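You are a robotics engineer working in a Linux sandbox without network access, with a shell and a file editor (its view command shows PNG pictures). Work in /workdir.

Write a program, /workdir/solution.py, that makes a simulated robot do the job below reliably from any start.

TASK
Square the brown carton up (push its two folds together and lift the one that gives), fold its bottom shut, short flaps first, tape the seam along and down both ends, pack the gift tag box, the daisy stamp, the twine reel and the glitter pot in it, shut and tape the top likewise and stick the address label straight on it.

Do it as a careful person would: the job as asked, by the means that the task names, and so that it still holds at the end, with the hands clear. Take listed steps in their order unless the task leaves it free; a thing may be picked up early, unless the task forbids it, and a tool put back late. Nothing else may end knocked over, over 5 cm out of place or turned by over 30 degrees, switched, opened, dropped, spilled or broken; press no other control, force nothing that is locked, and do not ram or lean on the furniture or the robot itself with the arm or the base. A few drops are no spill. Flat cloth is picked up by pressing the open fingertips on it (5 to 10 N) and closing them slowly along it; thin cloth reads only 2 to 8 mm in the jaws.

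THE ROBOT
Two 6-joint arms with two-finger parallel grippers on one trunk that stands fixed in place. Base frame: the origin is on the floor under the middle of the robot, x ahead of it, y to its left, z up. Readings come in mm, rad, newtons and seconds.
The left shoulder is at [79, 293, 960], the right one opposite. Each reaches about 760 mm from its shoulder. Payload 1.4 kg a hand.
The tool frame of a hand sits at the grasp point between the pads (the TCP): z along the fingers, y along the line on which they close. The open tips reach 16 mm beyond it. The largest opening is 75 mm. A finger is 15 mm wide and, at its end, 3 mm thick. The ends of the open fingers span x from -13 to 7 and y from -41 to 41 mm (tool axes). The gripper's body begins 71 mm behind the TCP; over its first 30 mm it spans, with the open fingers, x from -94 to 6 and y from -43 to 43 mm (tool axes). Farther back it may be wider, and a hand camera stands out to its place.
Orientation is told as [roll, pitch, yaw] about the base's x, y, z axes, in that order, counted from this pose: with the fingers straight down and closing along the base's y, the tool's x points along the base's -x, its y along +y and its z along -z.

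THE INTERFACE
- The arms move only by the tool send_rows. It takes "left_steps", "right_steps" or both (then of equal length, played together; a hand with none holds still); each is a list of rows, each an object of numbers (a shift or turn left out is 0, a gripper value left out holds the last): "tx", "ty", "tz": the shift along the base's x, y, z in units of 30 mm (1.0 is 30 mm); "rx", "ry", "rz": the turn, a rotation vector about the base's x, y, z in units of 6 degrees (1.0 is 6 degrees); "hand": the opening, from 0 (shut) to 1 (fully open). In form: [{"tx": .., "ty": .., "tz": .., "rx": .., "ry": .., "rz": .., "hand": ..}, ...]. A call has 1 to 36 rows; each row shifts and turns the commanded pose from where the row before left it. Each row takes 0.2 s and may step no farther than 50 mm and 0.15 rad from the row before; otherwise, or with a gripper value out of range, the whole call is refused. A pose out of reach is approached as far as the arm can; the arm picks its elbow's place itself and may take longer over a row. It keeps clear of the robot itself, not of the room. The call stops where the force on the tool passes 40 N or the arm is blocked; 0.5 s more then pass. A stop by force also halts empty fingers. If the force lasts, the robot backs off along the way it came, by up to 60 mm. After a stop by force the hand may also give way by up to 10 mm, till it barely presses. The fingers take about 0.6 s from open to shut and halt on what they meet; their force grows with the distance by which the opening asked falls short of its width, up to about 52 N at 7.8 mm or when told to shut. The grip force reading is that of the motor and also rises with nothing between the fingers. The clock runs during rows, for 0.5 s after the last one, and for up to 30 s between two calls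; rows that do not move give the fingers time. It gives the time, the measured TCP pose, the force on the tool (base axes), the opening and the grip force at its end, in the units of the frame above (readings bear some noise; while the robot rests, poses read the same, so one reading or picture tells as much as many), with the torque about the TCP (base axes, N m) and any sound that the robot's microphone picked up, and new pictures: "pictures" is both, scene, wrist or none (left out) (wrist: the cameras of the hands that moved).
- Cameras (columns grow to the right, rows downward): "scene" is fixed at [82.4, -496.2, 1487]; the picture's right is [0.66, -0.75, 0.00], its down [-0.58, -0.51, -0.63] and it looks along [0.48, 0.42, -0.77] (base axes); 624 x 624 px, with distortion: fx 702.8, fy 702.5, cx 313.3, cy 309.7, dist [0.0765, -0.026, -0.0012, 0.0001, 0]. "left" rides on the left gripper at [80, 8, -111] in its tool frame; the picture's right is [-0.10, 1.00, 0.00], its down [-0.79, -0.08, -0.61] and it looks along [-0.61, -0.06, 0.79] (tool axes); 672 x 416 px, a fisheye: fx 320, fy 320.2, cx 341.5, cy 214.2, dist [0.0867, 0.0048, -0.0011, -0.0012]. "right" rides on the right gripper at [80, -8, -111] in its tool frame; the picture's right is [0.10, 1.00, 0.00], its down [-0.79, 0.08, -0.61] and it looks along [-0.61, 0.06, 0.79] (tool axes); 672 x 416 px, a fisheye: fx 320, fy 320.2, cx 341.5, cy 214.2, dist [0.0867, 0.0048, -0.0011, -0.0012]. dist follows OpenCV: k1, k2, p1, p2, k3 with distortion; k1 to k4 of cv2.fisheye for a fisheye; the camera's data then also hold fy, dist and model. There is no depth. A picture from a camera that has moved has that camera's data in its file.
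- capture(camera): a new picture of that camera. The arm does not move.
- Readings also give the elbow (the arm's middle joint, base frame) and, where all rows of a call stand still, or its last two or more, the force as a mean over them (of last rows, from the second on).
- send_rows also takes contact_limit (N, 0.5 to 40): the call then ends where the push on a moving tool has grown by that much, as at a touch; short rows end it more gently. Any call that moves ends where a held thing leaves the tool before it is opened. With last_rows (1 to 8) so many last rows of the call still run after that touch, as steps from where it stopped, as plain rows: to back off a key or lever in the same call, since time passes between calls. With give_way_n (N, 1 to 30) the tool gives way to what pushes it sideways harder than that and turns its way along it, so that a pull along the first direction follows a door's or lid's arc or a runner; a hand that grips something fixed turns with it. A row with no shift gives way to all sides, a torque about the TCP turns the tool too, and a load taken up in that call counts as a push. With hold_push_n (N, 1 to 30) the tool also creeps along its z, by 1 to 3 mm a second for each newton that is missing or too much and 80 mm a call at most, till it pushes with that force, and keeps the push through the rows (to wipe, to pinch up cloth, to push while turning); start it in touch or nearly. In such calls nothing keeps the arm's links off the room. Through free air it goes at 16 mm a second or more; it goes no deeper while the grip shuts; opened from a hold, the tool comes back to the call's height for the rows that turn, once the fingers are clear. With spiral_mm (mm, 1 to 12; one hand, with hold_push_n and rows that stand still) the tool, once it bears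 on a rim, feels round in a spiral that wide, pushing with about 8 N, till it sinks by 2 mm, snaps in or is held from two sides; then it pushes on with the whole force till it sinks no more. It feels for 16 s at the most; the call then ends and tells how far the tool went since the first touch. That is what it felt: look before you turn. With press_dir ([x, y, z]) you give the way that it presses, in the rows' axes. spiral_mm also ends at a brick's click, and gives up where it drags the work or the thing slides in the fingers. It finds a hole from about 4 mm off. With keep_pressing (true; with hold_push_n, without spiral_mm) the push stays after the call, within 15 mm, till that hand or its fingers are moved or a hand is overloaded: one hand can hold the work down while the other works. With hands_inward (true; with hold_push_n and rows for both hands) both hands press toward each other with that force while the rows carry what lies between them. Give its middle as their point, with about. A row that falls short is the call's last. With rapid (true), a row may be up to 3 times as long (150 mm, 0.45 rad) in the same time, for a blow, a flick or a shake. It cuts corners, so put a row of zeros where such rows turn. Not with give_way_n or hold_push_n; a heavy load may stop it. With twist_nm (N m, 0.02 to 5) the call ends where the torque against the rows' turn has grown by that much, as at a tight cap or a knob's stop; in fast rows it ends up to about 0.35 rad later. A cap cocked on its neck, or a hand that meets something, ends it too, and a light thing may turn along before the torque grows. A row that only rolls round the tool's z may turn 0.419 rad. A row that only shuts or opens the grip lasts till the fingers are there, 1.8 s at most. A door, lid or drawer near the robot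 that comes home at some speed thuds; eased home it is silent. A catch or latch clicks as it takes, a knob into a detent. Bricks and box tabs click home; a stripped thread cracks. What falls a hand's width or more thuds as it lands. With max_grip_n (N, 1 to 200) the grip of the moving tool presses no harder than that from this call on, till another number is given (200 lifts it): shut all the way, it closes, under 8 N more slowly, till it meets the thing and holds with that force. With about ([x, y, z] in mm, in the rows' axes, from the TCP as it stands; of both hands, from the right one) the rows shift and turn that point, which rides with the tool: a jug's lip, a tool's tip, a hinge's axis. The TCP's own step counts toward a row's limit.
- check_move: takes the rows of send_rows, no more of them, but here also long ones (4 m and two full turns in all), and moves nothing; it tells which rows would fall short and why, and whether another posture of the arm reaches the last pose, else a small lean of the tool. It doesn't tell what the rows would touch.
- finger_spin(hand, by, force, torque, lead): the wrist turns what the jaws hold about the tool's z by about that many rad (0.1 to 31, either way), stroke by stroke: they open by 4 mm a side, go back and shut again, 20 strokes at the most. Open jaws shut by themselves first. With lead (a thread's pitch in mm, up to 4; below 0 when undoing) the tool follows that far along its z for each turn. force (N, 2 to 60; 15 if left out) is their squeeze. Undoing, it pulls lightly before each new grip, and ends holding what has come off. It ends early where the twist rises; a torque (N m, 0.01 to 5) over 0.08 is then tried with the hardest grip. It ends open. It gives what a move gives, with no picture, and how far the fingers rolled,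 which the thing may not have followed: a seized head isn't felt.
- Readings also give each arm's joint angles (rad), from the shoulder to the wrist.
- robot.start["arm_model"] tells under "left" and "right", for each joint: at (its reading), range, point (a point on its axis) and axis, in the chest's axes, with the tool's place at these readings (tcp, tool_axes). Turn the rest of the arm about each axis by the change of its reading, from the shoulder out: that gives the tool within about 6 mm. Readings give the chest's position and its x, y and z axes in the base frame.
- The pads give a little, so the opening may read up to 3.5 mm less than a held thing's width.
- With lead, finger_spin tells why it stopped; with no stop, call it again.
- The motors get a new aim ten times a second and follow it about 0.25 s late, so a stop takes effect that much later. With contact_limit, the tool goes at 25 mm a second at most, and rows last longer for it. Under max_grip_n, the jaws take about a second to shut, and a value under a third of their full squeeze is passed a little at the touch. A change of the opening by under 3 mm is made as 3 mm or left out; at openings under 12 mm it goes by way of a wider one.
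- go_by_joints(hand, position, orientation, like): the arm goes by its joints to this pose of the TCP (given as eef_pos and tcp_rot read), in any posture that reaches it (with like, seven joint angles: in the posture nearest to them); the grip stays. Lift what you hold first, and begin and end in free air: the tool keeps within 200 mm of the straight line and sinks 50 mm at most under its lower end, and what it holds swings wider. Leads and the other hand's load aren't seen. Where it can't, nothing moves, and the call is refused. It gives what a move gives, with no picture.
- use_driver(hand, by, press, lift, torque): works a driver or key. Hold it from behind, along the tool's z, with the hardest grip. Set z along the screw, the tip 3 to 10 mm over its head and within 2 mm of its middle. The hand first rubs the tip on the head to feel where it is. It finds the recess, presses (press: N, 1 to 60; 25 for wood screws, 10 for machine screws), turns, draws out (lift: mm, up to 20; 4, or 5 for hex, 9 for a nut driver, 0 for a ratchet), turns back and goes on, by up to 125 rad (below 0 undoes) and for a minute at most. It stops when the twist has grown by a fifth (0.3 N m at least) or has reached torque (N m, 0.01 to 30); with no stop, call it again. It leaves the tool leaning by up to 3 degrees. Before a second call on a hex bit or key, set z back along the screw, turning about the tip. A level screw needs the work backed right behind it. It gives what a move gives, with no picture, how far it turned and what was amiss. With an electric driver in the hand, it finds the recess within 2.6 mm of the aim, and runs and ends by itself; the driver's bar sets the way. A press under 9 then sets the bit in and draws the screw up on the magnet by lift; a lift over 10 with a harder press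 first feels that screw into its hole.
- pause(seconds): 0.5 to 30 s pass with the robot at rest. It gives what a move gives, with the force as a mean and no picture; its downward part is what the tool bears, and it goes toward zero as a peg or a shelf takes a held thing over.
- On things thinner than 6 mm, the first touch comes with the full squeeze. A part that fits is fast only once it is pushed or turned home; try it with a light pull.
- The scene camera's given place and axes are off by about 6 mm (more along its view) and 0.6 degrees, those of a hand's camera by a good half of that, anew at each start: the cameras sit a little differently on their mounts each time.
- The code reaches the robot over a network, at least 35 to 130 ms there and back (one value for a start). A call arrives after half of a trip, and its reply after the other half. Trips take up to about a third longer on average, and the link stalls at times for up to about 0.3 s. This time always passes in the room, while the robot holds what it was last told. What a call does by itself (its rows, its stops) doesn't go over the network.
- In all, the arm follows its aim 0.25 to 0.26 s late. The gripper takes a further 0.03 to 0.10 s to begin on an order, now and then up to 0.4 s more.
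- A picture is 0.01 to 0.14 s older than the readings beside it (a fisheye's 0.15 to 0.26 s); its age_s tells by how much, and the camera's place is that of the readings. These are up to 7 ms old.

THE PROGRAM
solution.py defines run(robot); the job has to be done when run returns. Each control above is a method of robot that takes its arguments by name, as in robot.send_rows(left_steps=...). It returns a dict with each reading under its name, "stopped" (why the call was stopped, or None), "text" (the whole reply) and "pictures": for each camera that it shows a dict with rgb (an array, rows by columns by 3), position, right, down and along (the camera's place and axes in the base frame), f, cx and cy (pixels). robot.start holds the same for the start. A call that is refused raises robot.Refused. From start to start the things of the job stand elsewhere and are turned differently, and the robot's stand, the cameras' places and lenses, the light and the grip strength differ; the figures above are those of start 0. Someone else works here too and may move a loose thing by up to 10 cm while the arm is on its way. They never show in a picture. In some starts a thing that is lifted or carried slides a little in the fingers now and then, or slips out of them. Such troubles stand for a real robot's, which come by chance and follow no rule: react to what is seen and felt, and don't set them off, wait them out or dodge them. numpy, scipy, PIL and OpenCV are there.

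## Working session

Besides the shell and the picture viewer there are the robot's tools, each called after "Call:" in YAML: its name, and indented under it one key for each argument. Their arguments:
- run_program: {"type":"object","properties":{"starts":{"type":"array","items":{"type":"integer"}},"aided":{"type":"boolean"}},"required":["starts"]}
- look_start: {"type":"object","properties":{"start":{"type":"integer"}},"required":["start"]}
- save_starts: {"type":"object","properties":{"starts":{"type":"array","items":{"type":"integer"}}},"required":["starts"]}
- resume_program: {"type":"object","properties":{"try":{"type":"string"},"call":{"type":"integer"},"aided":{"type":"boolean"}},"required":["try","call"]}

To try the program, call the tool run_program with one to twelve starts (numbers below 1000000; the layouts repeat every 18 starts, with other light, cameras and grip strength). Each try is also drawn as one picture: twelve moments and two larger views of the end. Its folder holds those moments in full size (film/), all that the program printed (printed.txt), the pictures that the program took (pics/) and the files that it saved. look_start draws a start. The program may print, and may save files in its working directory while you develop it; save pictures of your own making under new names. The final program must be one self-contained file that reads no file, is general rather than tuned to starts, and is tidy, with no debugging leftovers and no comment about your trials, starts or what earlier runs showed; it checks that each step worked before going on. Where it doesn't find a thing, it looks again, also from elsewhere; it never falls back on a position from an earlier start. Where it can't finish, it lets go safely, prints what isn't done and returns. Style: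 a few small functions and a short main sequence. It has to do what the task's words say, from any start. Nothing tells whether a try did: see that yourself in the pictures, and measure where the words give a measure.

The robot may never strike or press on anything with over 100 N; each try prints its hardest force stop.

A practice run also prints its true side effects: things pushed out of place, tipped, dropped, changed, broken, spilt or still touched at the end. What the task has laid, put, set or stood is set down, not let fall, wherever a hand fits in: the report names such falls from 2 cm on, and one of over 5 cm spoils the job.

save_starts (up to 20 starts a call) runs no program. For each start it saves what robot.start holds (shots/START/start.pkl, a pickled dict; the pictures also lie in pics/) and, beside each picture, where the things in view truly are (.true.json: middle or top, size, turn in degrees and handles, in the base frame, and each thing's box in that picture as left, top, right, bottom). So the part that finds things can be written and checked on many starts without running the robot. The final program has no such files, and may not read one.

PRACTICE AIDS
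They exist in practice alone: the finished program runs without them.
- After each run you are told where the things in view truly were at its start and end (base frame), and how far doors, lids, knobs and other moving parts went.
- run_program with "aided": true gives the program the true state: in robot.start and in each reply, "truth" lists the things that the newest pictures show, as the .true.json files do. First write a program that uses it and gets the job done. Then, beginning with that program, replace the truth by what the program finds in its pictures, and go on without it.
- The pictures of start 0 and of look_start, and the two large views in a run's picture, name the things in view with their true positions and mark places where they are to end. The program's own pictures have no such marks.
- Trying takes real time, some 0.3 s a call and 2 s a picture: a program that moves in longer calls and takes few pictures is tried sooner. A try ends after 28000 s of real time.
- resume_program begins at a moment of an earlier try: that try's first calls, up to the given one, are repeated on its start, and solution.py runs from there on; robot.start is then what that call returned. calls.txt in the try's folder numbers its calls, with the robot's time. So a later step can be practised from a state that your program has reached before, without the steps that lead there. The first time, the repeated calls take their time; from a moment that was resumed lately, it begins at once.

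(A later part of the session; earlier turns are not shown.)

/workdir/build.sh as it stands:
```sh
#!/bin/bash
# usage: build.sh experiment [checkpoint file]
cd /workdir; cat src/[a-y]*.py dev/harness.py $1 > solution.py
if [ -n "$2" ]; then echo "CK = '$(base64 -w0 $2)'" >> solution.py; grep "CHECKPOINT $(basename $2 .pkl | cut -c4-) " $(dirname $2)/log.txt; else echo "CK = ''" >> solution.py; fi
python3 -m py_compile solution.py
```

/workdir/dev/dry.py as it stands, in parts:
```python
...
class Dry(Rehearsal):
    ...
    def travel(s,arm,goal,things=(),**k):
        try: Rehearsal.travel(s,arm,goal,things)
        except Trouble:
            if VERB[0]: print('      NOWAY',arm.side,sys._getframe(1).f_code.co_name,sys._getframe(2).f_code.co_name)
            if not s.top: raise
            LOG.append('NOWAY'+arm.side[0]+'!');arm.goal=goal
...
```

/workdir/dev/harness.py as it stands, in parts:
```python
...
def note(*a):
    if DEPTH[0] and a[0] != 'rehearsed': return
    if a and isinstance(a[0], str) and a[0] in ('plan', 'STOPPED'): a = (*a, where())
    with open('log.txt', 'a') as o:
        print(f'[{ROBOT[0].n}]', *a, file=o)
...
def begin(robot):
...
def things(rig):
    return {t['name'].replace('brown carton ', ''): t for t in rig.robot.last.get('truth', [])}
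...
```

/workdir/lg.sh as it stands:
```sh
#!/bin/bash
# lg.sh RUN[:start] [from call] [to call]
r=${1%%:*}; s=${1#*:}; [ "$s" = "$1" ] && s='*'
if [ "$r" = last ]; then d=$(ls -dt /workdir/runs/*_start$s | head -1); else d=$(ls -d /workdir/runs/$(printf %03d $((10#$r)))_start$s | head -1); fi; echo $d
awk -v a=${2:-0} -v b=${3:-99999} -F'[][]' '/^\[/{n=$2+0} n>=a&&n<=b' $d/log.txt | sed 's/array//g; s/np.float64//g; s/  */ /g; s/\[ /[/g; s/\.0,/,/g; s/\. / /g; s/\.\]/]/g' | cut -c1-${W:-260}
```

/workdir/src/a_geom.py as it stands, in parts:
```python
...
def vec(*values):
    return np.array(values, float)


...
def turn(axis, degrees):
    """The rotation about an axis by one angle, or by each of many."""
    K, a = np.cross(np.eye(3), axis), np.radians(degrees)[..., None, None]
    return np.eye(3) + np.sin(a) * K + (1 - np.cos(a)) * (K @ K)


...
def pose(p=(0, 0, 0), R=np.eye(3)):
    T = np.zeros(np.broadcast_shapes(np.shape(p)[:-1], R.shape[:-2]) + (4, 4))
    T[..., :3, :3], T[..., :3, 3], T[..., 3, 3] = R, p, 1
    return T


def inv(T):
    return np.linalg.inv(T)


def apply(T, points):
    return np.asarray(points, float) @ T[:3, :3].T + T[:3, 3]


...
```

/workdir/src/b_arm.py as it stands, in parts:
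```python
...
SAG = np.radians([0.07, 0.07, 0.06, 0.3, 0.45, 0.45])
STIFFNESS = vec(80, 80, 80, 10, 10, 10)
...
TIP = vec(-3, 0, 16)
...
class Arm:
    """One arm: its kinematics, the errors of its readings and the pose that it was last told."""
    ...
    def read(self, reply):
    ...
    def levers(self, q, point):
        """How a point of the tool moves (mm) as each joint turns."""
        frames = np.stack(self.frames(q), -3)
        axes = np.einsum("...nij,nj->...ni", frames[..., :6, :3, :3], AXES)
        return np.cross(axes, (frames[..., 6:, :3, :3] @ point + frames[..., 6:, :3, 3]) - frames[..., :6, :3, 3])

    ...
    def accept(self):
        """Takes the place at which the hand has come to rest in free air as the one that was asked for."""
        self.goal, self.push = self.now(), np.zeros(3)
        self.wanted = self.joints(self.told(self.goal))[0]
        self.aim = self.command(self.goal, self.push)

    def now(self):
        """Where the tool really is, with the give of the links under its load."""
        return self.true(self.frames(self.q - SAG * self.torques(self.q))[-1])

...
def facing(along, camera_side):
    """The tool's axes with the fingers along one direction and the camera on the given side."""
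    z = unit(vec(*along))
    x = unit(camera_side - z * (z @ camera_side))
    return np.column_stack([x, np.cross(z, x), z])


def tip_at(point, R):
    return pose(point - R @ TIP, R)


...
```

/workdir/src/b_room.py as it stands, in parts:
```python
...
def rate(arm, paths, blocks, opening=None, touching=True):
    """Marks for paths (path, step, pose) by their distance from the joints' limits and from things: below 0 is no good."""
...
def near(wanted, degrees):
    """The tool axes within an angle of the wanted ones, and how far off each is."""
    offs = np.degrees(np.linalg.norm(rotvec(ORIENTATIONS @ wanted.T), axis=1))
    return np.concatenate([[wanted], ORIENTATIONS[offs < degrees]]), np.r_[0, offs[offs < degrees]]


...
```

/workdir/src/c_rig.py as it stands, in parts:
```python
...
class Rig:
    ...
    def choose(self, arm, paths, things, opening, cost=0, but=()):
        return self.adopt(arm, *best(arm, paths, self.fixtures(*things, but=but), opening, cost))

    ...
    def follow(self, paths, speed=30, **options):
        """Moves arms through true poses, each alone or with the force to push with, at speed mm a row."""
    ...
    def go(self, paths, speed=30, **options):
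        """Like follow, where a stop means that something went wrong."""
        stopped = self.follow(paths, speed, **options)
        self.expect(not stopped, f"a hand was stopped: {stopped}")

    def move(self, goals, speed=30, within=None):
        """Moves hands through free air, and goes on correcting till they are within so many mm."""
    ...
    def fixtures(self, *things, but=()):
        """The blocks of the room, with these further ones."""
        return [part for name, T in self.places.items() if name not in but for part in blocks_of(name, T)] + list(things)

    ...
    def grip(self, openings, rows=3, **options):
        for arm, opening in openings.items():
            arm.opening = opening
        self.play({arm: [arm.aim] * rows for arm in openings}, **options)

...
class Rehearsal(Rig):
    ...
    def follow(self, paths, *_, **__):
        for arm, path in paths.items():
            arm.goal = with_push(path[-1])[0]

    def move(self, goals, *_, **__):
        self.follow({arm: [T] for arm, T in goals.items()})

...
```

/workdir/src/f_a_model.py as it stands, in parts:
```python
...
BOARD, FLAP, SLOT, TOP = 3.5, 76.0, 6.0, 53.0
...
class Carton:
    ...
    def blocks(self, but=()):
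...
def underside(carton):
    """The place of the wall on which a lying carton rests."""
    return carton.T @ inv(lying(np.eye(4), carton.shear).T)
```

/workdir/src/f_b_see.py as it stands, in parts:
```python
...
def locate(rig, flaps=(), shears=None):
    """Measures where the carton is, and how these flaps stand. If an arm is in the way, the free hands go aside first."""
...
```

```bash
cd /workdir; for r in 062 063 064 065 066 067 068; do echo $r $(grep -c "" runs/${r}_start16/log.txt) $(grep CHECKPOINT runs/${r}_start16/log.txt | cut -d' ' -f1,3 | tr '\n' ' '); done; r=$(grep -l "CHECKPOINT square" runs/0[56]*/log.txt | tail -1); echo $r; sed 's/array//g; s/  */ /g' $r | cut -c1-170 | head -64; sed -n '/^def fold_end/,/^def /p' v/src_088/y_job.py v/src_088/f_carton.py
```

```text
062 58
063 37 [105] fold [189] long
064 47 [105] fold [194] long [220] gun [242] tape
065 22 [195] long [229] gun [249] tape
066 38 [250] tape [312] tip
067 23
068 40 [250] tape [314] tip
runs/058_start16/log.txt
[57] CHECKPOINT open t 0
[58] choose right 13 of 17 mark 6.0 cost 3.0 along [ 25.5 -16.8 -95.2] cam [ 4.3 98.6 -16.2]
[58] choose left 5 of 238 mark 1.5 cost 2.2 along [ 25. -43.3 -86.6] cam [-96.7 -5.8 -25. ]
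[65] open None ([425.0, -134.0, 742.0], -90.0, 0) lb0.0 rb-0.0 bb0.0 rt-0.0 lt0.0 rw3.1 lw3.1 bw176.9 | L [414.9 -27.6 741. ] [-4.8 27.5 11.3] R [ 416.8 -403.7 746.7] [ 0
[67] open None ([427.0, -135.0, 742.0], -89.0, 0) lb0.0 rb-0.0 bb0.0 fb0.0 lt0.0 rt-0.0 lw36.7 rw36.7 bw143.3 | L [414.8 -29.7 741.9] [-2.3 15.5 11.2] R [ 420.4 -373.7 82
[69] open None ([426.0, -137.0, 742.0], -89.0, 0) lb0.0 rb-0.0 bb0.0 fb0.0 lt0.0 rt-0.0 lw48.5 rw48.5 bw131.5 | L [413.8 -29.4 743. ] [ 0.8 6.5 -3.6] R [ 420.6 -354.7 850
[71] open None ([427.0, -200.0, 747.0], -89.0, 3) lb0.0 rb-0.0 bb0.0 lt0.0 rt-0.0 bt0.0 lw101.3 rw101.3 bw78.7 | L [413.4 -92.8 749.8] [0.1 1.6 0. ] R [ 418.5 -296. 888.4
[73] open None ([426.0, -203.0, 742.0], -90.0, 0) lb0.0 rb-0.0 fb0.1 lt0.0 rt-0.0 ft0.0 lw43.8 rw43.8 | L [413.2 -94.1 750.8] [-0.2 0.4 0.8] R [ 415. -480.2 800. ] [-2.2 
[75] choose left 8 of 792 mark 3.8 cost 6.7 along [ 52.7 -76.6 -36.9] cam [ 62.8 64.3 -43.9]
[75] choose right 5 of 792 mark 0.5 cost 5.0 along [ 69.6 -17.4 -69.6] cam [-12.3 -98.5 12.3]
[84] pinched ([418.0, -174.0, 783.0], -92.0, 21) bb-12 rb-0 fb0 lb0 bt-0 rt1 bw164 rw16 lw16 | L [ 339.7 -290.6 865.6] [ 0.9 -0.9 -1.5] R [ 174.6 -499.4 1019.2] [ 2.5 -1.
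[88] locate [ 434.5 -108. 866. ] h 23.0 shear -54.4 moved 21.0 0.7 tilt 90
[88] CHECKPOINT square t 141.3
[88] choose left 22 of 660 mark 2.2 cost 7.6 along [ 42.7 -26.1 -86.6] cam [-73.9 45.1 -50. ]
[88] choose right 68 of 660 mark 5.3 cost 7.2 along [ 54.9 -33.5 -76.6] cam [-65.4 39.9 -64.3]
[99] over ([352.0, -155.0, 875.0], -103.0, 91) rb-4 lb-4 fb0 bb-0 rt1 lt-1 rw135 lw135 bw45 | L [443.3 3.9 972.7] [-6.4 5.3 -3.2] R [ 400.8 -212.8 965.5] [ 2.1 1.6 -3. ]
[104] locate [ 411. -113.2 867. ] h 11.0 shear -2.9 moved 4.1 2.7 tilt 90
[104] CHECKPOINT fold t 168.5
[104] smooth left 14.2 [9.3 5.3 6.9 7.1 7.2 7.3 7.5 7.2 6.3 4.4 2.5 4.5 4.3] along [ -6.3 -76.3 -64.3 5.9 -33.7 -94. ] cam [ 1. 94.2 -33.7]
[104] smooth left 19.1 [9.3 5.4 6.9 7.2 7.1 7.4 7.5 6.9 5.6 4. 1. 5.9 7.5] along [ -6.3 -76.3 -64.3 5.9 -33.7 -94. ] cam [-49. 81. -32.1]
[104] smooth left 16.6 [9.9 5.7 7.3 7.6 7.3 7.5 7.8 7.4 6.7 5.8 4. 5.9 2.6] along [ 18.8 -74.3 -64.3 26.2 -22. -94. ] cam [-22.1 93.4 -28. ]
[110] [344.0, -122.0, 866.0] -79.0 90 lw87 l [-0.4 -0.5 -0.4] [ 0.2 -0.6 -0.6] r [-4.1 -0.5 -6.7] [-0.3 2.1 -7.6]
[113] [344.0, -122.0, 866.0] -79.0 90 lb15 lw87 l [-0.9 -1.3 2. ] [ 0.7 -4.9 -1.2] r [-4.6 -0.5 -7.7] [ -0.6 5.8 -10.4]
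[116] [344.0, -122.0, 866.0] -79.0 90 lb34 lw87 l [ 1.2 -1. 2.6] [ 0.8 -5.3 -1.8] r [-4.7 -0.1 -8. ] [ -0.3 5.9 -12.9]
[119] [344.0, -122.0, 866.0] -79.0 90 lb52 lw87 l [-0.5 0.1 2.1] [ 1. -6.4 -1.6] r [-5.7 -0.1 -8.6] [ -0.2 5.3 -12.9]
[122] [344.0, -122.0, 866.0] -79.0 90 lb64 lw86 l [ 0.1 5.1 -5.6] [ 0.9 -4.4 -3. ] r [-5.6 -0.4 -8.7] [ -0.1 4.4 -12.9]
[125] [345.0, -122.0, 866.0] -79.0 90 lb76 fb-3 lw87 l [-0.9 4.9 -7. ] [ 1.1 -2.5 -5.6] r [-5.8 -0.3 -8.8] [ -0.1 3.1 -13. ]
[128] [346.0, -122.0, 866.0] -80.0 90 lb110 lw87 l [ 0.7 -3. 11.2] [ 0.2 -0.4 -4.2] r [-5.4 -0.9 -7.7] [ -0.1 1.7 -13. ]
[131] [346.0, -122.0, 866.0] -80.0 90 lb115 lw87 l [ 0.2 -0.9 0.1] [ 0.1 0.5 -3.1] r [-5.2 -0.9 -7.6] [ 0. 0.4 -13. ]
[134] [346.0, -122.0, 866.0] -79.0 90 lb134 lw87 l [ 0.6 -2.3 4.1] [-0.1 1.4 -1.5] r [-5.3 -0.6 -7.7] [ 0. -0.4 -13. ]
[137] [346.0, -122.0, 866.0] -79.0 90 lb144 lw87 l [-1.7 0.3 -2.6] [-0.3 1.8 -2.3] r [-5.7 1.1 -7.7] [ 0.1 -1. -12.9]
[139] folded ([346.0, -122.0, 866.0], -79.0, 90) lb144 rb0 fb-1 bb-0 lt-1 ft-0 lw87 rw87 bw93 | L [398. -48.2 870.8] [-0.2 -0.9 1.2] R [ 447.1 -214.9 960.4] [-1.2 -0.4 14
[141] locate [ 412.9 -111.9 866. ] h 11.0 shear -2.7 moved 2.5 0.0 tilt 90
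[141] choose left 57 of 660 mark 10.0 cost 6.4 along [ 14.6 -75.2 -64.3] cam [-12.3 63.1 -76.6]
[149] smooth right 15.0 [6.9 4.9 6.3 6.9 7. 7.3 6.9 5. 4.6 4.3 3.8 3.4 6.9] along [ 18.8 74.3 -64.3 26.2 22. -94. ] cam [-45.7 -83. -32.1]
[149] smooth right 17.8 [8.4 5.2 6.4 6.7 6.1 6.9 6.7 6.7 5.1 5.7 4.2 5.7 6.5] along [ 31.6 80.6 -50. 43.3 25. -86.6] cam [-17.7 -91.9 -35.4]
[149] smooth right 22.4 [6.9 4.9 6.3 6.7 6.6 6.1 6.3 5.4 3.8 3.5 0.8 4.4 7.2] along [ 18.8 74.3 -64.3 5.4 16.5 -98.5] cam [-49.5 -85.2 -17. ]
[154] [347.0, -122.0, 866.0] -80.0 90 lb87 lw87 r [2.1 0.2 0.4] [-0.2 0.2 0.3] l [ 0.9 4.2 -8.2] [ 0.7 -1.7 -9.4]
[157] [348.0, -122.0, 866.0] -80.0 90 rb13 lb87 lw87 r [-1.5 0.7 -0.2] [-0.8 3.7 -0.6] l [ 0.3 3.6 -7.9] [ 1.9 -4.7 -11.6]
[160] [348.0, -122.0, 866.0] -80.0 90 rb30 lb87 lw87 r [-1.7 2.5 1.5] [-1.3 4.4 -1.5] l [ 0.1 4.1 -9.2] [ 2.4 -4. -13.8]
[163] [349.0, -121.0, 866.0] -80.0 90 rb53 lb87 bt2 lw87 r [3.2 2.1 5.3] [-1.1 6.1 -1. ] l [-1.1 3.8 -9.5] [ 2.3 -3.3 -14.7]
[166] [354.0, -120.0, 866.0] -80.0 90 rb56 lb87 bt6 lw87 r [-1.2 8.1 -5.2] [ 0.2 8.6 -4.1] l [-4.9 2.1 -9.1] [ 1.5 -2.4 -14.8]
[169] [359.0, -118.0, 866.0] -79.0 90 rb74 lb87 bt10 lw88 r [-7.9 4.6 -7.8] [ 0.5 5.9 -8.8] l [-9.2 -1.7 -8.2] [ -0.3 -1.9 -14.9]
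[172] [353.0, -118.0, 866.0] -79.0 90 rb110 lb87 lw87 r [ 4.4 -5.7 12.9] [ 0.1 -0.1 -1.2] l [-3.1 0.1 -8.5] [ -0.8 -1.7 -14.9]
[175] [353.0, -118.0, 866.0] -79.0 90 rb116 lb87 lw87 r [-3.1 2.5 -1.6] [-1.2 -2.2 1.1] l [-2.5 0.1 -8.5] [ -0.6 -1.2 -14.9]
[178] [353.0, -120.0, 866.0] -79.0 90 rb133 lb87 lw88 r [ 1. 1. -1.3] [-0.2 -2.1 -1.4] l [-2.1 0.6 -8.6] [ -0.4 -0.7 -14.8]
[181] [354.0, -129.0, 866.0] -79.0 90 rb150 lb87 lw91 r [1.2 4.5 0.6] [ 0.5 -1.5 -1.6] l [-2.5 -0.6 -8.7] [ -0.3 -0.3 -14.6]
[183] folded ([354.0, -129.0, 866.0], -79.0, 90) rb150 bb1 lb87 fb-1 rt1 ft1 rw91 bw89 lw91 | L [483.2 -61.3 970. ] [ 1.4 1.3 16.9] R [ 430.3 -180.8 865.8] [-4.3 0.1 1.1]
[190] locate [ 447. -128.5 866. ] h 50.0 shear -2.6 moved 4.1 1.3 tilt 90
[190] smooth left 6.0 [ 9.3 6.6 7.5 8. 8.2 8. 7.5 6.4 7.8 10.3] along [ 31.6 -80.6 -50. 31.6 -80.6 -50. ] cam [-85.7 -1.8 -51.4]
[190] smooth right 5.6 [10.1 7.2 8.2 8.2 8.1 8.5 8.6 7.9 8.6 10.6] along [ 41.9 64.1 -64.3 41.9 64.1 -64.3] cam [-30.5 -56.7 -76.5]
[196] [403.0, -183.0, 866.0] -40.0 90 rb92 lb87 lw87 l [-0.6 1.2 5.3] [0. 0. 0.] r [-0.6 -0. -3.1] [0. 0. 0.]
[198] [403.0, -181.0, 866.0] -41.0 90 fb8 bb8 rb90 lb87 lw88 l [-4.5 -3.7 3.7] [-2.7 -1.9 0.1] r [2.3 1.3 2.7] [ 2.5 2.5 -0.9]
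[201] [406.0, -177.0, 867.0] -42.0 90 fb24 bb31 lb87 rb90 lw88 l [-2.2 0.6 0. ] [-5. -4.2 -0.7] r [-4.4 0.7 -5.5] [ 4.3 5.1 -1. ]
[204] [481.0, -162.0, 866.0] -18.0 90 fb8 lb87 bb23 rb90 lw88 l [13.3 6.4 2.3] [-0.9 0.4 -1.4] r [-5.3 -5.6 -2.3] [ 1.3 2.4 -2.1]
[207] [486.0, -160.0, 866.0] -19.0 90 fb9 lb87 bb27 rb90 lw88 l [-1.9 0.3 -6.5] [ 0.7 0.5 -3.4] r [2.7 0.9 5. ] [ 0.1 0.7 -1. ]
[210] [489.0, -152.0, 867.0] -19.0 90 fb8 lb87 bb44 rb90 lw88 l [-6.3 1.4 -7.6] [ 0.5 0.8 -6. ] r [2.8 0.6 2.9] [ 0.2 0.6 -0.6]
[213] [482.0, -137.0, 882.0] -22.0 96 fb8 lb99 bb84 rb90 lw87 l [ 0.8 -5.4 14.3] [-0.9 1.5 -6.4] r [2.1 0.6 2.6] [ 0.4 0.4 -0.8]
[215] folded ([481.0, -137.0, 883.0], -22.0, 96) fb8 lb100 bb85 rb90 ft-0 lt-1 lw87 bw93 rw87 | L [ 467.8 -112.4 910.4] [-0.2 -0.9 6. ] R [ 433.7 -135.9 923.7] [-2.1 0. 1
[217] locate [501.2 -82.6 866. ] h 61.0 shear -2.6 moved 71.1 11.0 tilt 90
[218] CHECKPOINT gun t 332.5
[218] regrasp [96, 96, 96, 96, 94, 94, 94, 93, 91, 91, 91, 90]
[234] CHECKPOINT tape t 369.4
[236] choose left 5 of 9 mark 6.3 cost 1.0 along [ 61.8 -34.3 -70.7] cam [-61.8 34.3 -70.7]
def fold_end(rig, carton, spot):
    """Folds the four upper flaps, the short ones first, and leaves the carton on the spot. The right hand holds its short flap."""
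    left, right = rig.arms
    fold_short(rig, left, carton, 1, 12)
    locate(rig, carton)
    way = hold_flap(rig, left, carton, "long", 1, spot)
    let_go(rig, right)
    fold_short(rig, right, carton, -1, 10)
    rig.rest(right, carton.blocks())
    rig.follow({left: way}, speed=12)
    let_go(rig, left)
    carton.T = spot
    locate(rig, carton)


def weakness(arm, T, press):
```

```bash
cd /workdir; cat > dev/x.py <<'E'
def strength(self, q, way):
    turns = self.levers(q, self.point) @ way * (1 / STIFFNESS + SAG) / 1000
    give = np.linalg.norm(np.einsum("...n,...ni->...i", turns, self.levers(q, np.zeros(3))), axis=-1)
    return 76 / np.maximum(give - 2.5, 2.3)
Arm.strength=strength
def lw(rig):
    T=things(rig); return T['left wall']['now'] if 'left wall' in T else T['right wall']['now'] if 'right wall' in T else 180 - T['back wall']['now']
def trial(rig,over,lift,under,zl=1):
    (left,right)=rig.arms
    locate(rig); front=underside(rig.carton)
    fold=apply(front@pose((0,-105,BOARD),turn(X,-2)),-153.5*Y)
    tips=fold-vec(16,14,8,8)[:,None]*front[:3,1]+vec(45,-6,-6,-6+lift)[:,None]*Z
    leans,yaws=vec(*itertools.product(range(-20,61,5),range(-30,31,10))).T[...,None]
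    paths=tip_at(tips,front[:3,:3]@turn(Y,-leans)@facing((0,-over,-1),Y)@turn(Z,yaws))
    R=rig.choose(right,paths,[],0,(np.abs(leans)+np.abs(yaws))[:,0]/5)
    stops=apply(front,[[0,118,55],[0,115,5],[0,109,zl]])
    axes,offs=near(front[:3,:3]@facing((0.4,-under,-1),-X),65)
    L=rig.choose(left,tip_at(stops,axes[:,None]),rig.carton.blocks(),0,offs/3)
    note('VARIANT',over,lift,under,'R',front[:3,:3].T@R[0,:3,2]*100,'L',front[:3,:3].T@L[0,:3,2]*100,front[:3,:3].T@L[0,:3,0]*100,'lw',lw(rig))
    rig.grip({left:0,right:0})
    for a,p in ((left,L),(right,R)): rig.travel(a,p[0])
    rig.move({left:L[1],right:R[1]},speed=15,within=1.5)
    y=front[:3,1]
    rig.go({left:[(L[2],-4.6*y-7*Z)]},speed=5)
    rig.go({left:[(L[2],-4.6*y-7*Z),(L[2],-12*y-7*Z)],right:[(R[2],4*y),(R[2],12*y)]},4)
    for F in range(13,32,2):
        s=rig.follow({left:[(L[2],-(0.9*F+1)*y-7*Z)],right:[(R[3],F*y)]},4)
        c=things(rig)['brown carton']
        note(F,'%.0f'%np.linalg.norm(right.push),'lw %.1f'%lw(rig),c['centre'],c['foot_top_z'],'L',apply(inv(front),apply(left.now(),TIP)),'%.0f'%(left.force@y),'R',apply(inv(front),apply(right.now(),TIP)),'%.0f'%(right.force@y))
        if s or lw(rig)>3.5 or np.linalg.norm(right.push)<F-1: break
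    rig.follow({left:[L[2],L[1],L[0]],right:[R[2],R[1],R[0]]},12)
    left.accept();right.accept()
def run(robot):
    rig=begin(robot)
    try:
        for v in [(.17,8,.45),(.17,3,.45),(.35,8,.45),(0,8,.45),(.17,8,.9),(.17,25,.45)]: trial(rig,*v)
    except Trouble as e: note('TROUBLE',e)
E
./build.sh dev/x.py runs/089_start16/ck_2.pkl
```

```text
[65] CHECKPOINT 2 t 82.6 real 118 cpu 11
```

Call:
resume_program:
  try: "089_start16"
  call: 65
  aided: true

```text
start 16: the program ran to its end; ended at 273 s after 116 calls; force stops 0; side effects: none; picture: runs/090_start16/film.png
truly, at the start (base frame, mm): brown carton middle [425.0, -140.0, 742.0], turned -90.0 degrees; gift tag box middle [422.0, 160.0, 758.0], turned -90.0 degrees; brown carton inside top [380.0, -140.0, 818.0], turned -90.0 degrees; daisy stamp middle [338.0, 83.0, 756.0], turned -90.0 degrees; twine reel middle [338.0, 167.0, 761.0], turned -90.0 degrees; glitter pot middle [422.0, 75.0, 761.0], turned -90.0 degrees; address label middle [579.0, 105.0, 815.0], turned -90.0 degrees; brown carton left bottom flap middle [340.0, -110.0, 748.0], turned to 0.0 degrees (shut 90.0, open 0.0); brown carton front bottom flap middle [336.0, -140.0, 742.0], turned to 0.0 degrees (shut 90.0, open 0.0); picking tray middle [380.0, 125.0, 746.0], turned -90.0 degrees; brown carton left wall middle [425.0, -110.0, 748.0], turned to 2.0 degrees (shut 90.0, open 0.0); brown carton back bottom flap middle [336.0, -290.0, 751.0], turned to 0.0 degrees (shut 90.0, open 0.0); brown carton left top flap middle [510.0, -110.0, 748.0], turned to 0.0 degrees (shut 90.0, open 0.0); brown carton back wall middle [425.0, -290.0, 751.0], turned to 178.0 degrees (shut 90.0, open 0.0); brown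 carton front top flap middle [514.0, -140.0, 742.0], turned to 0.0 degrees (shut 90.0, open 0.0); brown carton right bottom flap middle [340.0, -320.0, 744.0], turned to -0.0 degrees (shut 90.0, open 0.0)
truly, at the end (base frame, mm): brown carton middle [433.0, -86.0, 742.0], turned -90.0 degrees; gift tag box middle [422.0, 160.0, 758.0], turned -90.0 degrees; brown carton inside top [388.0, -86.0, 818.0], turned -90.0 degrees; daisy stamp middle [338.0, 83.0, 756.0], turned -90.0 degrees; twine reel middle [338.0, 167.0, 761.0], turned -90.0 degrees; glitter pot middle [422.0, 75.0, 761.0], turned -90.0 degrees; address label middle [579.0, 105.0, 815.0], turned -90.0 degrees; brown carton left wall middle [433.0, -56.0, 748.0], turned to 2.0 degrees (shut 90.0, open 0.0); brown carton right wall middle [432.0, -266.0, 744.0], turned to 2.0 degrees (shut 90.0, open 0.0); picking tray middle [380.0, 125.0, 746.0], turned -90.0 degrees; brown carton left bottom flap middle [348.0, -55.0, 748.0], turned to 0.0 degrees (shut 90.0, open 0.0); brown carton back wall middle [432.0, -236.0, 751.0], turned to 178.0 degrees (shut 90.0, open 0.0); brown carton right top flap middle [517.0, -267.0, 744.0], turned to -0.0 degrees (shut 90.0, open 0.0); brown carton right bottom flap middle [347.0, -266.0, 744.0], turned to -0.0 degrees (shut 90.0, open 0.0); brown carton left top flap middle [518.0, -56.0, 748.0], turned to 0.0 degrees (shut 90.0, open 0.0); brown carton front bottom flap middle [344.0, -86.0, 742.0], turned to 0.1 degrees (shut 90.0, open 0.0)
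truly, parts that move: brown carton left bottom flap turns from 90 (shut) to 0 (open) degrees: 0 at the start, 0 to 0 on the way, 0 at the end; brown carton front bottom flap turns from 90 (shut) to 0 (open) degrees: 0 at the start, 0 to 0.1 on the way, 0.1 at the end; brown carton left wall turns from 90 (shut) to 0 (open) degrees: 2 at the start, 2 to 6.3 on the way, 2 at the end; brown carton back bottom flap turns from 90 (shut) to 0 (open) degrees: 0 at the start, 0 to 0 on the way, 0 at the end; brown carton left top flap turns from 90 (shut) to 0 (open) degrees: 0 at the start, 0 to 0 on the way, 0 at the end; brown carton back wall turns from 90 (shut) to 0 (open) degrees: 178 at the start, 173.7 to 178 on the way, 178 at the end; brown carton front top flap turns from 90 (shut) to 0 (open) degrees: 0 at the start, 0 to 0 on the way, 0 at the end; brown carton right bottom flap turns from 90 (shut) to 0 (open) degrees: -0 at the start, -0 to -0 on the way, -0 at the end
```

```bash
cd /workdir; ./lg.sh last | grep -v "fit\|plan"
```

```text
/workdir/runs/090_start16
[67] located [414.1 -213.1 747.4] shear -85.8 moved [15.6 0.1] err [-10.9 3.4 -0.2] 0.0 tilt 0 flaps [0.9 0.4 1.3 1 ] 
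[67] VARIANT 0.17 8 0.45 R [-0 -16.8 -98.6] L [34.3 -38.6 -85.7] [-93.9 -14.1 -31.2] lw 2.0
[77] 13 13 lw 2.0 [426, -129, 744.0] [740, 748.0] L [-1.8 113.5 4 ] 17 R [2.2 -259.7 9.9] -13
[78] 15 15 lw 2.0 [427, -129, 744.0] [740, 749.0] L [-1.6 114.2 3.6] 20 R [2.8 -260.2 11.2] -14
[79] 17 17 lw 2.0 [427, -129, 745.0] [740, 749.0] L [-1.5 113.9 3.8] 23 R [3.9 -260.2 12.3] -16
[80] 19 19 lw 2.0 [427, -129, 745.0] [740, 749.0] L [-1.5 114.7 3.3] 20 R [3.6 -260.6 12.4] -19
[81] 21 21 lw 2.0 [427, -129, 745.0] [740, 750.0] L [-1.7 114.6 3.2] 26 R [4.6 -260.6 13.4] -21
[82] 23 23 lw 2.0 [427, -129, 745.0] [740, 750.0] L [-1.9 115.2 2.8] 26 R [4.3 -260.7 13.5] -23
[83] 25 23 lw 6.3 [427, -129, 742.0] [740, 744.0] L [-2.2 114.9 2.6] 26 R [4.2 -261.1 13.4] -22
[88] located [415.4 -202.6 747.3] shear -85.9 moved [10.6 0.1] err [-10.5 3.9 -0.2] -0.1 tilt 0 flaps [0.6 0.6 1.4 1.1] 
[88] VARIANT 0.17 3 0.45 R [-0 -16.8 -98.6] L [34.3 -38.6 -85.7] [-93.9 -14.1 -31.2] lw 2.0
[98] 13 13 lw 2.0 [428, -119, 742.0] [740, 744.0] L [-0.5 114.4 3 ] 17 R [-5.7 -260.5 2.8] -14
[99] 15 15 lw 2.0 [428, -119, 742.0] [740, 745.0] L [-0.3 113.9 3.7] 20 R [-4 -260.2 5 ] -16
[100] 17 17 lw 2.0 [429, -119, 743.0] [740, 745.0] L [-0.5 113.3 3.8] 20 R [-3.8 -260.6 5.5] -16
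[101] 19 19 lw 2.0 [429, -119, 743.0] [740, 746.0] L [0.1 113.6 4 ] 24 R [-3.8 -260.7 6 ] -19
[102] 21 21 lw 2.0 [429, -119, 743.0] [740, 746.0] L [0.6 114.3 3.7] 25 R [-3.2 -261.4 6 ] -22
[103] 23 23 lw 2.0 [429, -119, 743.0] [740, 746.0] L [-0.1 114.2 3.3] 28 R [-3 -261.5 6.8] -25
[104] 25 23 lw 2.0 [429, -119, 743.0] [740, 746.0] L [-0.1 114.7 3 ] 25 R [-3.5 -262.1 6.1] -23
[109] located [416.1 -192.6 747.3] shear -85.9 moved [10 1.1] err [-11.3 3.9 -0.2] -0.2 tilt 0 flaps [0.7 0.7 1.2 1.2] 
[109] VARIANT 0.35 8 0.45 R [-0 -33 -94.4] L [34.3 -38.6 -85.7] [-93.9 -14.1 -31.2] lw 2.0
[116] 13 13 lw 2.0 [428, -111, 743.0] [740, 746.0] L [0.8 112.1 3.5] 17 R [-0.1 -264.2 7 ] -15
[117] 15 15 lw 2.0 [429, -111, 743.0] [740, 746.0] L [1 112.4 4.1] 18 R [1.4 -264.2 8.8] -16
[118] 17 17 lw 2.0 [429, -111, 743.0] [740, 747.0] L [0.2 112.1 3.1] 20 R [1.9 -264.9 9.6] -16
[119] 19 19 lw 2.0 [429, -111, 743.0] [740, 747.0] L [0.4 111.8 3.7] 20 R [2.2 -264.7 9.6] -22
[120] 21 21 lw 2.0 [429, -111, 743.0] [740, 747.0] L [0.8 112.4 3.6] 23 R [2 -265.2 9.7] -20
[121] 23 23 lw 4.5 [429, -111, 742.0] [740, 744.0] L [0.2 112 3.4] 26 R [2.6 -265 10.5] -24
[126] located [417.9 -184 747.1] shear -86.0 moved [8.8 0.8] err [-10.6 3.5 -0.2] -0.4 tilt 0 flaps [0.4 0.7 1.3 1.1] 
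[126] VARIANT 0 8 0.45 R [25.9 0 -96.6] L [34.3 -38.6 -85.7] [-93.9 -14.1 -31.2] lw 2.0
[133] 13 13 lw 2.0 [430, -101, 744.0] [740, 748.0] L [-0 113.4 3.1] 16 R [-0.1 -259.3 10.1] -13
[134] 15 15 lw 2.0 [431, -101, 744.0] [740, 749.0] L [0.1 113.6 3.6] 20 R [0.5 -259.5 11.4] -15
[135] 17 17 lw 2.0 [431, -101, 745.0] [740, 749.0] L [0.1 114 3.3] 20 R [0.8 -259.3 11.5] -16
[136] 19 19 lw 2.0 [431, -101, 745.0] [740, 749.0] L [0.5 113.3 3.7] 21 R [1.1 -259.7 11.7] -18
[137] 21 21 lw 2.0 [431, -101, 745.0] [740, 749.0] L [0.5 114.1 3.3] 24 R [1 -259.7 11.7] -21
[138] 23 22 lw 2.0 [431, -101, 745.0] [740, 749.0] L [0.4 113.9 3.1] 25 R [1.1 -260.3 11.7] -21
[139] 25 22 lw 2.0 [431, -101, 745.0] [740, 749.0] L [0.2 113.8 2.8] 27 R [1.1 -260.3 11.7] -22
[144] located [418.1 -174.4 747.1] shear -86.0 moved [9.6 0.3] err [-10.9 4.1 -0.2] 0.3 tilt 0 flaps [0.5 0.9 0.9 1 ] 
[144] VARIANT 0.17 8 0.9 R [-0 -16.8 -98.6] L [26.5 -21.7 -94 ] [-93.6 -29.3 -19.6] lw 2.0
[151] 13 13 lw 2.0 [432, -93, 744.0] [740, 747.0] L [-0.4 113.5 2.2] 17 R [-0.3 -262.5 9 ] -12
[152] 15 15 lw 2.0 [432, -93, 744.0] [740, 748.0] L [-0.8 113 2.8] 19 R [0.3 -262.3 9.8] -17
[153] 17 17 lw 2.0 [433, -93, 744.0] [740, 749.0] L [-1 112.9 2 ] 19 R [1.4 -263 11.3] -18
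[154] 19 19 lw 2.0 [433, -93, 744.0] [740, 749.0] L [-1.2 113.5 1.7] 22 R [1.5 -262.6 11.7] -18
[155] 21 21 lw 2.0 [433, -93, 744.0] [740, 749.0] L [-1.3 113.9 1.4] 24 R [1.5 -263.5 11.7] -21
[156] 23 23 lw 2.0 [433, -93, 745.0] [740, 749.0] L [-1.2 114.3 2 ] 25 R [2.2 -263 12.5] -22
[157] 25 25 lw 2.0 [433, -93, 745.0] [740, 750.0] L [-0.8 114.7 1.8] 25 R [2.9 -263.6 13.3] -25
[158] 27 25 lw 2.0 [433, -93, 745.0] [740, 750.0] L [-0.9 114.5 1.7] 25 R [3.4 -263.8 13.7] -25
[163] located [421.1 -166.2 747.1] shear -86.0 moved [8.7 0.1] err [-11.1 4.3 -0.2] 0.4 tilt 0 flaps [0.6 0.7 1.2 1.1] 
[163] VARIANT 0.17 25 0.45 R [-0 -16.8 -98.6] L [26.4 -21.7 -94 ] [-96.4 -4.1 -26.2] lw 2.0
[173] 13 13 lw 2.0 [434, -86, 749.0] [740, 758.0] L [-1.5 110.7 2.8] 14 R [3.2 -262 27.6] -12
[174] 15 15 lw 2.0 [434, -86, 750.0] [740, 759.0] L [-1 110.2 3 ] 17 R [4.9 -262.6 30.2] -15
[175] 17 17 lw 2.0 [434, -86, 750.0] [740, 760.0] L [-1.2 110.8 2.8] 17 R [5.6 -262.9 31.4] -15
[176] 19 19 lw 2.0 [434, -86, 750.0] [740, 760.0] L [-1.8 110.5 2.5] 18 R [5.8 -262.6 31.4] -19
[177] 21 21 lw 2.0 [435, -86, 750.0] [740, 760.0] L [-1.2 111 2.7] 22 R [6 -263.4 31.5] -21
[178] 23 23 lw 2.0 [435, -86, 751.0] [740, 761.0] L [-1.8 111.2 2.4] 26 R [6.9 -262.9 33 ] -23
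[179] 25 25 lw 2.0 [435, -85, 751.0] [740, 761.0] L [-1.9 111.4 2.2] 23 R [7.4 -263.3 33.8] -25
[180] 27 26 lw 2.0 [435, -85, 751.0] [740, 762.0] L [-2 111.3 2.1] 25 R [8.8 -263 34.5] -27
```

```bash
cd /workdir; python3 - <<'E'
p='dev/x.py';s=open(p).read()
s=s.replace("def trial(rig,over,lift,under,zl=1):","def trial(rig,ax,under,yaw,over=.17,lift=8,zl=0):")
s=s.replace("""    axes,offs=near(front[:3,:3]@facing((0.4,-under,-1),-X),65)
    L=rig.choose(left,tip_at(stops,axes[:,None]),rig.carton.blocks(),0,offs/3)
""","""    L=tip_at(stops,front[:3,:3]@turn(Z,yaw)@turn(Y,-ax)@turn(X,-under)@facing(-Z,-X));note('mark',rate(left,L[None],rig.fixtures(),0))
""")
s=s.replace("note('VARIANT',over,lift,under,","note('VARIANT',ax,under,yaw,")
s=s.replace("""    rig.go({left:[(L[2],-4.6*y-7*Z),(L[2],-12*y-7*Z)],right:[(R[2],4*y),(R[2],12*y)]},4)
    for F in range(13,32,2):""","""    rig.go({left:[(L[2],-4.6*y-7*Z),(L[2],-7*y-7*Z)],right:[(R[2],4*y),(R[2],7*y)]},4)
    for F in range(8,32,3):""")
s=s.replace("[(.17,8,.45),(.17,3,.45),(.35,8,.45),(0,8,.45),(.17,8,.9),(.17,25,.45)]","[(0,30,0),(0,20,0),(0,42,0),(10,25,-15),(10,25,15),(15,30,0)]")
s=s.replace("    rig.follow({left:[L[2],L[1],L[0]]","    rig.go({left:[(L[2],-8*y-7*Z)],right:[(R[2],y)]},12)\n    rig.follow({left:[L[2],L[1],L[0]]")
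s=s.replace("[[0,118,55],[0,115,5],[0,109,zl]]","[[0,116,55],[0,112,5],[0,106,zl]]")
open(p,'w').write(s)
E
./build.sh dev/x.py runs/089_start16/ck_2.pkl
```

```text
[65] CHECKPOINT 2 t 82.6 real 118 cpu 11
```

Call:
resume_program:
  try: "089_start16"
  call: 65
  aided: true

```text
start 16: the program ran to its end; ended at 275 s after 117 calls; force stops 0; side effects: none; picture: runs/091_start16/film.png
truly, at the start (base frame, mm): brown carton middle [425.0, -140.0, 742.0], turned -90.0 degrees; gift tag box middle [422.0, 160.0, 758.0], turned -90.0 degrees; brown carton inside top [380.0, -140.0, 818.0], turned -90.0 degrees; daisy stamp middle [338.0, 83.0, 756.0], turned -90.0 degrees; twine reel middle [338.0, 167.0, 761.0], turned -90.0 degrees; glitter pot middle [422.0, 75.0, 761.0], turned -90.0 degrees; address label middle [579.0, 105.0, 815.0], turned -90.0 degrees; brown carton left bottom flap middle [340.0, -110.0, 748.0], turned to 0.0 degrees (shut 90.0, open 0.0); brown carton front bottom flap middle [336.0, -140.0, 742.0], turned to 0.0 degrees (shut 90.0, open 0.0); picking tray middle [380.0, 125.0, 746.0], turned -90.0 degrees; brown carton left wall middle [425.0, -110.0, 748.0], turned to 2.0 degrees (shut 90.0, open 0.0); brown carton back bottom flap middle [336.0, -290.0, 751.0], turned to 0.0 degrees (shut 90.0, open 0.0); brown carton left top flap middle [510.0, -110.0, 748.0], turned to 0.0 degrees (shut 90.0, open 0.0); brown carton back wall middle [425.0, -290.0, 751.0], turned to 178.0 degrees (shut 90.0, open 0.0); brown carton front top flap middle [514.0, -140.0, 742.0], turned to 0.0 degrees (shut 90.0, open 0.0); brown carton right bottom flap middle [340.0, -320.0, 744.0], turned to -0.0 degrees (shut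 90.0, open 0.0)
truly, at the end (base frame, mm): brown carton middle [428.0, -104.0, 742.0], turned -90.0 degrees; gift tag box middle [422.0, 160.0, 758.0], turned -90.0 degrees; brown carton inside top [384.0, -105.0, 818.0], turned -90.0 degrees; daisy stamp middle [338.0, 83.0, 756.0], turned -90.0 degrees; twine reel middle [338.0, 167.0, 761.0], turned -90.0 degrees; glitter pot middle [422.0, 73.0, 761.0], turned -90.0 degrees; address label middle [579.0, 105.0, 815.0], turned -90.0 degrees; brown carton left wall middle [428.0, -74.0, 748.0], turned to 2.0 degrees (shut 90.0, open 0.0); brown carton right wall middle [429.0, -285.0, 744.0], turned to 2.0 degrees (shut 90.0, open 0.0); brown carton back wall middle [429.0, -254.0, 751.0], turned to 178.0 degrees (shut 90.0, open 0.0); brown carton left bottom flap middle [343.0, -75.0, 748.0], turned to 0.0 degrees (shut 90.0, open 0.0); picking tray middle [380.0, 125.0, 746.0], turned -90.0 degrees; brown carton right top flap middle [514.0, -284.0, 744.0], turned to -0.0 degrees (shut 90.0, open 0.0); brown carton right bottom flap middle [344.0, -285.0, 744.0], turned to 0.1 degrees (shut 90.0, open 0.0); brown carton left top flap middle [513.0, -74.0, 748.0], turned to 0.0 degrees (shut 90.0, open 0.0); brown carton front bottom flap middle [340.0, -105.0, 742.0], turned to 0.3 degrees (shut 90.0, open 0.0)
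truly, parts that move: brown carton left bottom flap turns from 90 (shut) to 0 (open) degrees: 0 at the start, 0 to 0 on the way, 0 at the end; brown carton front bottom flap turns from 90 (shut) to 0 (open) degrees: 0 at the start, 0 to 0.3 on the way, 0.3 at the end; brown carton left wall turns from 90 (shut) to 0 (open) degrees: 2 at the start, 2 to 5.6 on the way, 2 at the end; brown carton back bottom flap turns from 90 (shut) to 0 (open) degrees: 0 at the start, 0 to 0 on the way, 0 at the end; brown carton left top flap turns from 90 (shut) to 0 (open) degrees: 0 at the start, 0 to 0 on the way, 0 at the end; brown carton back wall turns from 90 (shut) to 0 (open) degrees: 178 at the start, 174.4 to 178 on the way, 178 at the end; brown carton front top flap turns from 90 (shut) to 0 (open) degrees: 0 at the start, 0 to 0 on the way, 0 at the end; brown carton right bottom flap turns from 90 (shut) to 0 (open) degrees: -0 at the start, -0 to 0.1 on the way, 0.1 at the end
```

```bash
cd /workdir; ./lg.sh last | grep -v "fit\|plan\|located"
```

```text
/workdir/runs/091_start16
[67] mark [3.1]
[67] VARIANT 0 30 0 R [-0 -16.8 -98.6] L [-0 -50 -86.6] [-100 -0 0] lw 2.0
[75] 8 8 lw 2.0 [425, -132, 744.0] [740, 747.0] L [-2.3 109.4 0.9] 12 R [-0 -261.9 8.9] -9
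[76] 11 11 lw 2.0 [425, -132, 744.0] [740, 748.0] L [-1.6 110 0.9] 15 R [0.3 -262.6 10.6] -12
[77] 14 14 lw 2.0 [425, -132, 744.0] [740, 748.0] L [-2 109.9 0.3] 17 R [-0.2 -262.4 10 ] -13
[78] 17 17 lw 2.0 [425, -132, 744.0] [740, 748.0] L [-2.2 109.6 0.9] 17 R [1 -262.9 11.3] -17
[79] 20 20 lw 2.0 [426, -132, 744.0] [740, 749.0] L [-2.4 110.3 0.3] 22 R [1.2 -263.3 12 ] -21
[80] 23 23 lw 2.0 [426, -132, 745.0] [740, 749.0] L [-2.9 110.1 -0 ] 23 R [1 -263.7 12.1] -24
[81] 26 23 lw 2.0 [426, -132, 745.0] [740, 749.0] L [-1.7 110.6 -0 ] 29 R [1 -263.7 12.1] -23
[87] mark [4.9]
[87] VARIANT 0 20 0 R [-0 -16.8 -98.6] L [-0 -34.2 -94 ] [-100 -0 0] lw 2.0
[94] 8 8 lw 2.0 [427, -124, 744.0] [741, 747.0] L [-0.7 109.7 0.5] 12 R [-1.5 -261.8 7.8] -8
[95] 11 11 lw 2.0 [427, -124, 744.0] [740, 747.0] L [-1 110.6 0 ] 17 R [-0.2 -262.1 9.4] -12
[96] 14 14 lw 2.0 [427, -124, 744.0] [740, 748.0] L [-1 110.3 0.6] 18 R [0.7 -262.5 10.2] -14
[97] 17 17 lw 2.0 [428, -124, 744.0] [740, 749.0] L [-1.2 110.5 0 ] 22 R [1.1 -262.9 10.8] -18
[98] 20 20 lw 2.0 [428, -124, 745.0] [740, 749.0] L [-0.7 111 -0.3] 19 R [2.1 -263.4 12 ] -21
[99] 23 23 lw 2.0 [428, -124, 745.0] [740, 749.0] L [-1.4 111.4 -0.8] 26 R [2.1 -264.6 12.7] -22
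[100] 26 23 lw 2.0 [428, -124, 745.0] [740, 749.0] L [-0.7 111.1 -0.1] 27 R [2.6 -263.9 12.7] -22
[106] mark [-12.2]
[106] VARIANT 0 42 0 R [-0 -16.8 -98.6] L [-0 -66.9 -74.3] [-100 -0 0] lw 2.0
[116] 8 8 lw 2.0 [427, -121, 744.0] [740, 747.0] L [-0.5 105.7 1.7] 9 R [1.1 -266 9.6] -9
[117] 11 11 lw 2.0 [427, -121, 745.0] [741, 749.0] L [-1.1 105.7 1.4] 12 R [2.1 -265.8 12 ] -10
[118] 14 14 lw 2.0 [428, -120, 745.0] [741, 749.0] L [-1.4 105.4 1.1] 13 R [2.2 -266.8 12.5] -15
[119] 17 17 lw 2.0 [428, -120, 745.0] [740, 750.0] L [-1.5 105.3 0.7] 17 R [2.7 -266.9 12.6] -19
[120] 20 20 lw 2.0 [428, -120, 745.0] [740, 750.0] L [-1.2 105.8 1.4] 21 R [3.9 -266.9 14.2] -21
[121] 23 23 lw 2.0 [428, -120, 746.0] [740, 751.0] L [-1 105.8 1.2] 22 R [4 -268 15.4] -23
[122] 26 24 lw 2.0 [428, -120, 746.0] [740, 751.0] L [-1.2 105.7 0.8] 26 R [4.4 -267.8 15.8] -23
[128] mark [5.2]
[128] VARIANT 10 25 -15 R [-0 -16.8 -98.6] L [4.3 -44.9 -89.3] [-95.1 25.5 -17.4] lw 2.0
[135] 8 8 lw 2.0 [428, -115, 743.0] [740, 746.0] L [-0.6 108.4 1.9] 11 R [-0.6 -263.9 6.6] -8
[136] 11 11 lw 2.0 [428, -115, 743.0] [740, 747.0] L [-0.4 108.1 2.2] 16 R [-0.7 -264.1 7.7] -12
[137] 14 14 lw 2.0 [428, -115, 744.0] [740, 747.0] L [-0.4 109.3 1.7] 16 R [-0.4 -264.9 9 ] -15
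[138] 17 17 lw 2.0 [428, -115, 744.0] [740, 748.0] L [-0.1 108.7 1.8] 21 R [-0.3 -264.9 9.9] -17
[139] 20 20 lw 2.0 [428, -115, 744.0] [740, 748.0] L [-0.3 108.9 1.3] 22 R [-0.3 -264.7 10.3] -20
[140] 23 23 lw 5.1 [428, -115, 742.0] [740, 743.0] L [0 109.6 1 ] 25 R [0.2 -264.9 10.4] -26
[146] mark [5.8]
[146] VARIANT 10 25 15 R [-0 -16.8 -98.6] L [26.1 -36.7 -89.3] [-95.1 -25.5 -17.4] lw 2.0
[154] 8 8 lw 2.0 [429, -110, 744.0] [740, 747.0] L [-1.8 109.7 2.4] 11 R [1 -264 8.9] -7
[155] 11 11 lw 2.0 [429, -110, 744.0] [740, 748.0] L [-2 109.9 1.9] 15 R [1 -264.2 9.4] -12
[156] 14 14 lw 2.0 [429, -110, 744.0] [740, 748.0] L [-1.1 110.2 2.5] 17 R [2.7 -264.7 11.4] -15
[157] 17 17 lw 2.0 [430, -110, 744.0] [740, 749.0] L [-1.2 110.5 2.1] 22 R [3.6 -264.9 12.2] -19
[158] 20 20 lw 2.0 [430, -110, 745.0] [740, 750.0] L [-1.5 110.6 1.7] 22 R [3.7 -265.3 12.6] -20
[159] 23 23 lw 2.0 [430, -110, 745.0] [740, 750.0] L [-2.1 111 1.1] 27 R [4.5 -265.3 13.5] -24
[160] 26 24 lw 2.0 [430, -110, 745.0] [740, 750.0] L [-1.2 111.3 1.3] 30 R [4.5 -265.7 13.5] -25
[166] mark [1.8]
[166] VARIANT 15 30 0 R [-0 -16.8 -98.6] L [22.4 -50 -83.7] [-96.6 -0 -25.9] lw 2.0
[176] 8 8 lw 2.0 [431, -104, 743.0] [740, 746.0] L [-0.7 108.1 3.6] 12 R [-1.4 -263 6.8] -10
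[177] 11 11 lw 2.0 [431, -104, 744.0] [740, 747.0] L [-1.4 108.2 3.2] 15 R [-0.3 -263.4 9.2] -12
[178] 14 14 lw 2.0 [431, -104, 744.0] [740, 748.0] L [-0.7 108.7 3.1] 18 R [-0.4 -264 9.7] -16
[179] 17 17 lw 2.0 [429, -104, 744.0] [740, 748.0] L [-1 109.5 2.5] 22 R [-0.1 -264 10.5] -18
[180] 20 20 lw 5.6 [428, -104, 742.0] [740, 744.0] L [-1 109.1 2.3] 24 R [0.5 -264.5 12.1] -20
```

```bash
cd /workdir; cat > dev/x.py <<'E'
def strength(self, q, way):
    turns = self.levers(q, self.point) @ way * (1 / STIFFNESS + SAG) / 1000
    give = np.linalg.norm(np.einsum("...n,...ni->...i", turns, self.levers(q, np.zeros(3))), axis=-1)
    return 76 / np.maximum(give - 2.5, 2.3)
Arm.strength=strength
def lw(rig):
    T=things(rig); return T['left wall']['now'] if 'left wall' in T else T['right wall']['now'] if 'right wall' in T else 180 - T['back wall']['now']
def trial(rig,over,h,active=False,ax=15,under=30,yaw=0,lift=6,zl=0):
    (left,right)=rig.arms
    locate(rig); front=underside(rig.carton)
    fold=apply(front,(0,-258.5,0))
    tips=fold-vec(12,7,-1,-1)[:,None]*front[:3,1]+vec(45,h,h,h+lift)[:,None]*Z
    leans,yaws=vec(*itertools.product(range(-20,61,5),(0,))).T[...,None]
    paths=pose(tips,front[:3,:3]@turn(Y,-leans)@facing((0,-over,-1),Y)@turn(Z,yaws))@pose((-7,0,-16))
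    R=rig.choose(right,paths,[],0,(np.abs(leans)+np.abs(yaws))[:,0]/5)
    stops=apply(front,[[0,116,55],[0,112,5],[0,106,zl]])
    L=tip_at(stops,front[:3,:3]@turn(Z,yaw)@turn(Y,-ax)@turn(X,-under)@facing(-Z,-X))
    note('VARIANT',over,h,'R',front[:3,:3].T@R[0,:3,2]*100,'lw',lw(rig))
    rig.grip({left:0,right:0})
    for a,p in ((left,L),(right,R)): rig.travel(a,p[0])
    rig.move({left:L[1],right:R[1]},speed=15,within=1)
    y=front[:3,1]
    def log(F):
        c=things(rig)['brown carton']
        note(F,'%.0f'%np.linalg.norm(right.push),'lw %.1f'%lw(rig),c['centre'],c['foot_top_z'],'L',apply(inv(front),apply(left.now(),TIP)),'%.0f'%(left.force@y),'R',apply(inv(front),apply(right.now(),(7,0,16))),'%.0f'%(right.force@y))
    log(0)
    rig.go({left:[(L[2],-4.6*y-7*Z)]},speed=5)
    rig.go({left:[(L[2],-4.6*y-7*Z),(L[2],-7*y-7*Z)],right:[(R[2],3*y),(R[2],5*y)]},4)
    log(5)
    for F in range(8,32,3):
        s=rig.follow({left:[(L[2],-(0.9*F+1)*y-7*Z)],right:[(R[3],F*y)]},4)
        log(F)
        if s or lw(rig)>3.5 or np.linalg.norm(right.push)<F-1 or active and F>19: break
    if active:
        for F in (22,25,28,31,34):
            if lw(rig)>3.5: break
            s=rig.follow({left:[(L[2],-F*y-3*Z)]},4);log(-F)
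    rig.follow({left:[(L[2],-8*y-7*Z)],right:[(R[2],y)]},12)
    rig.follow({left:[L[2],L[1],L[0]],right:[R[2],R[1],R[0]]},12)
    left.accept();right.accept()
def run(robot):
    rig=begin(robot)
    try:
        for v in [(-.2,8),(-.2,6),(-.2,4),(-.35,8),(.17,0,True,0,20)]: trial(rig,*v)
    except Trouble as e: note('TROUBLE',e)
E
./build.sh dev/x.py runs/089_start16/ck_2.pkl
```

```text
[65] CHECKPOINT 2 t 82.6 real 118 cpu 11
```

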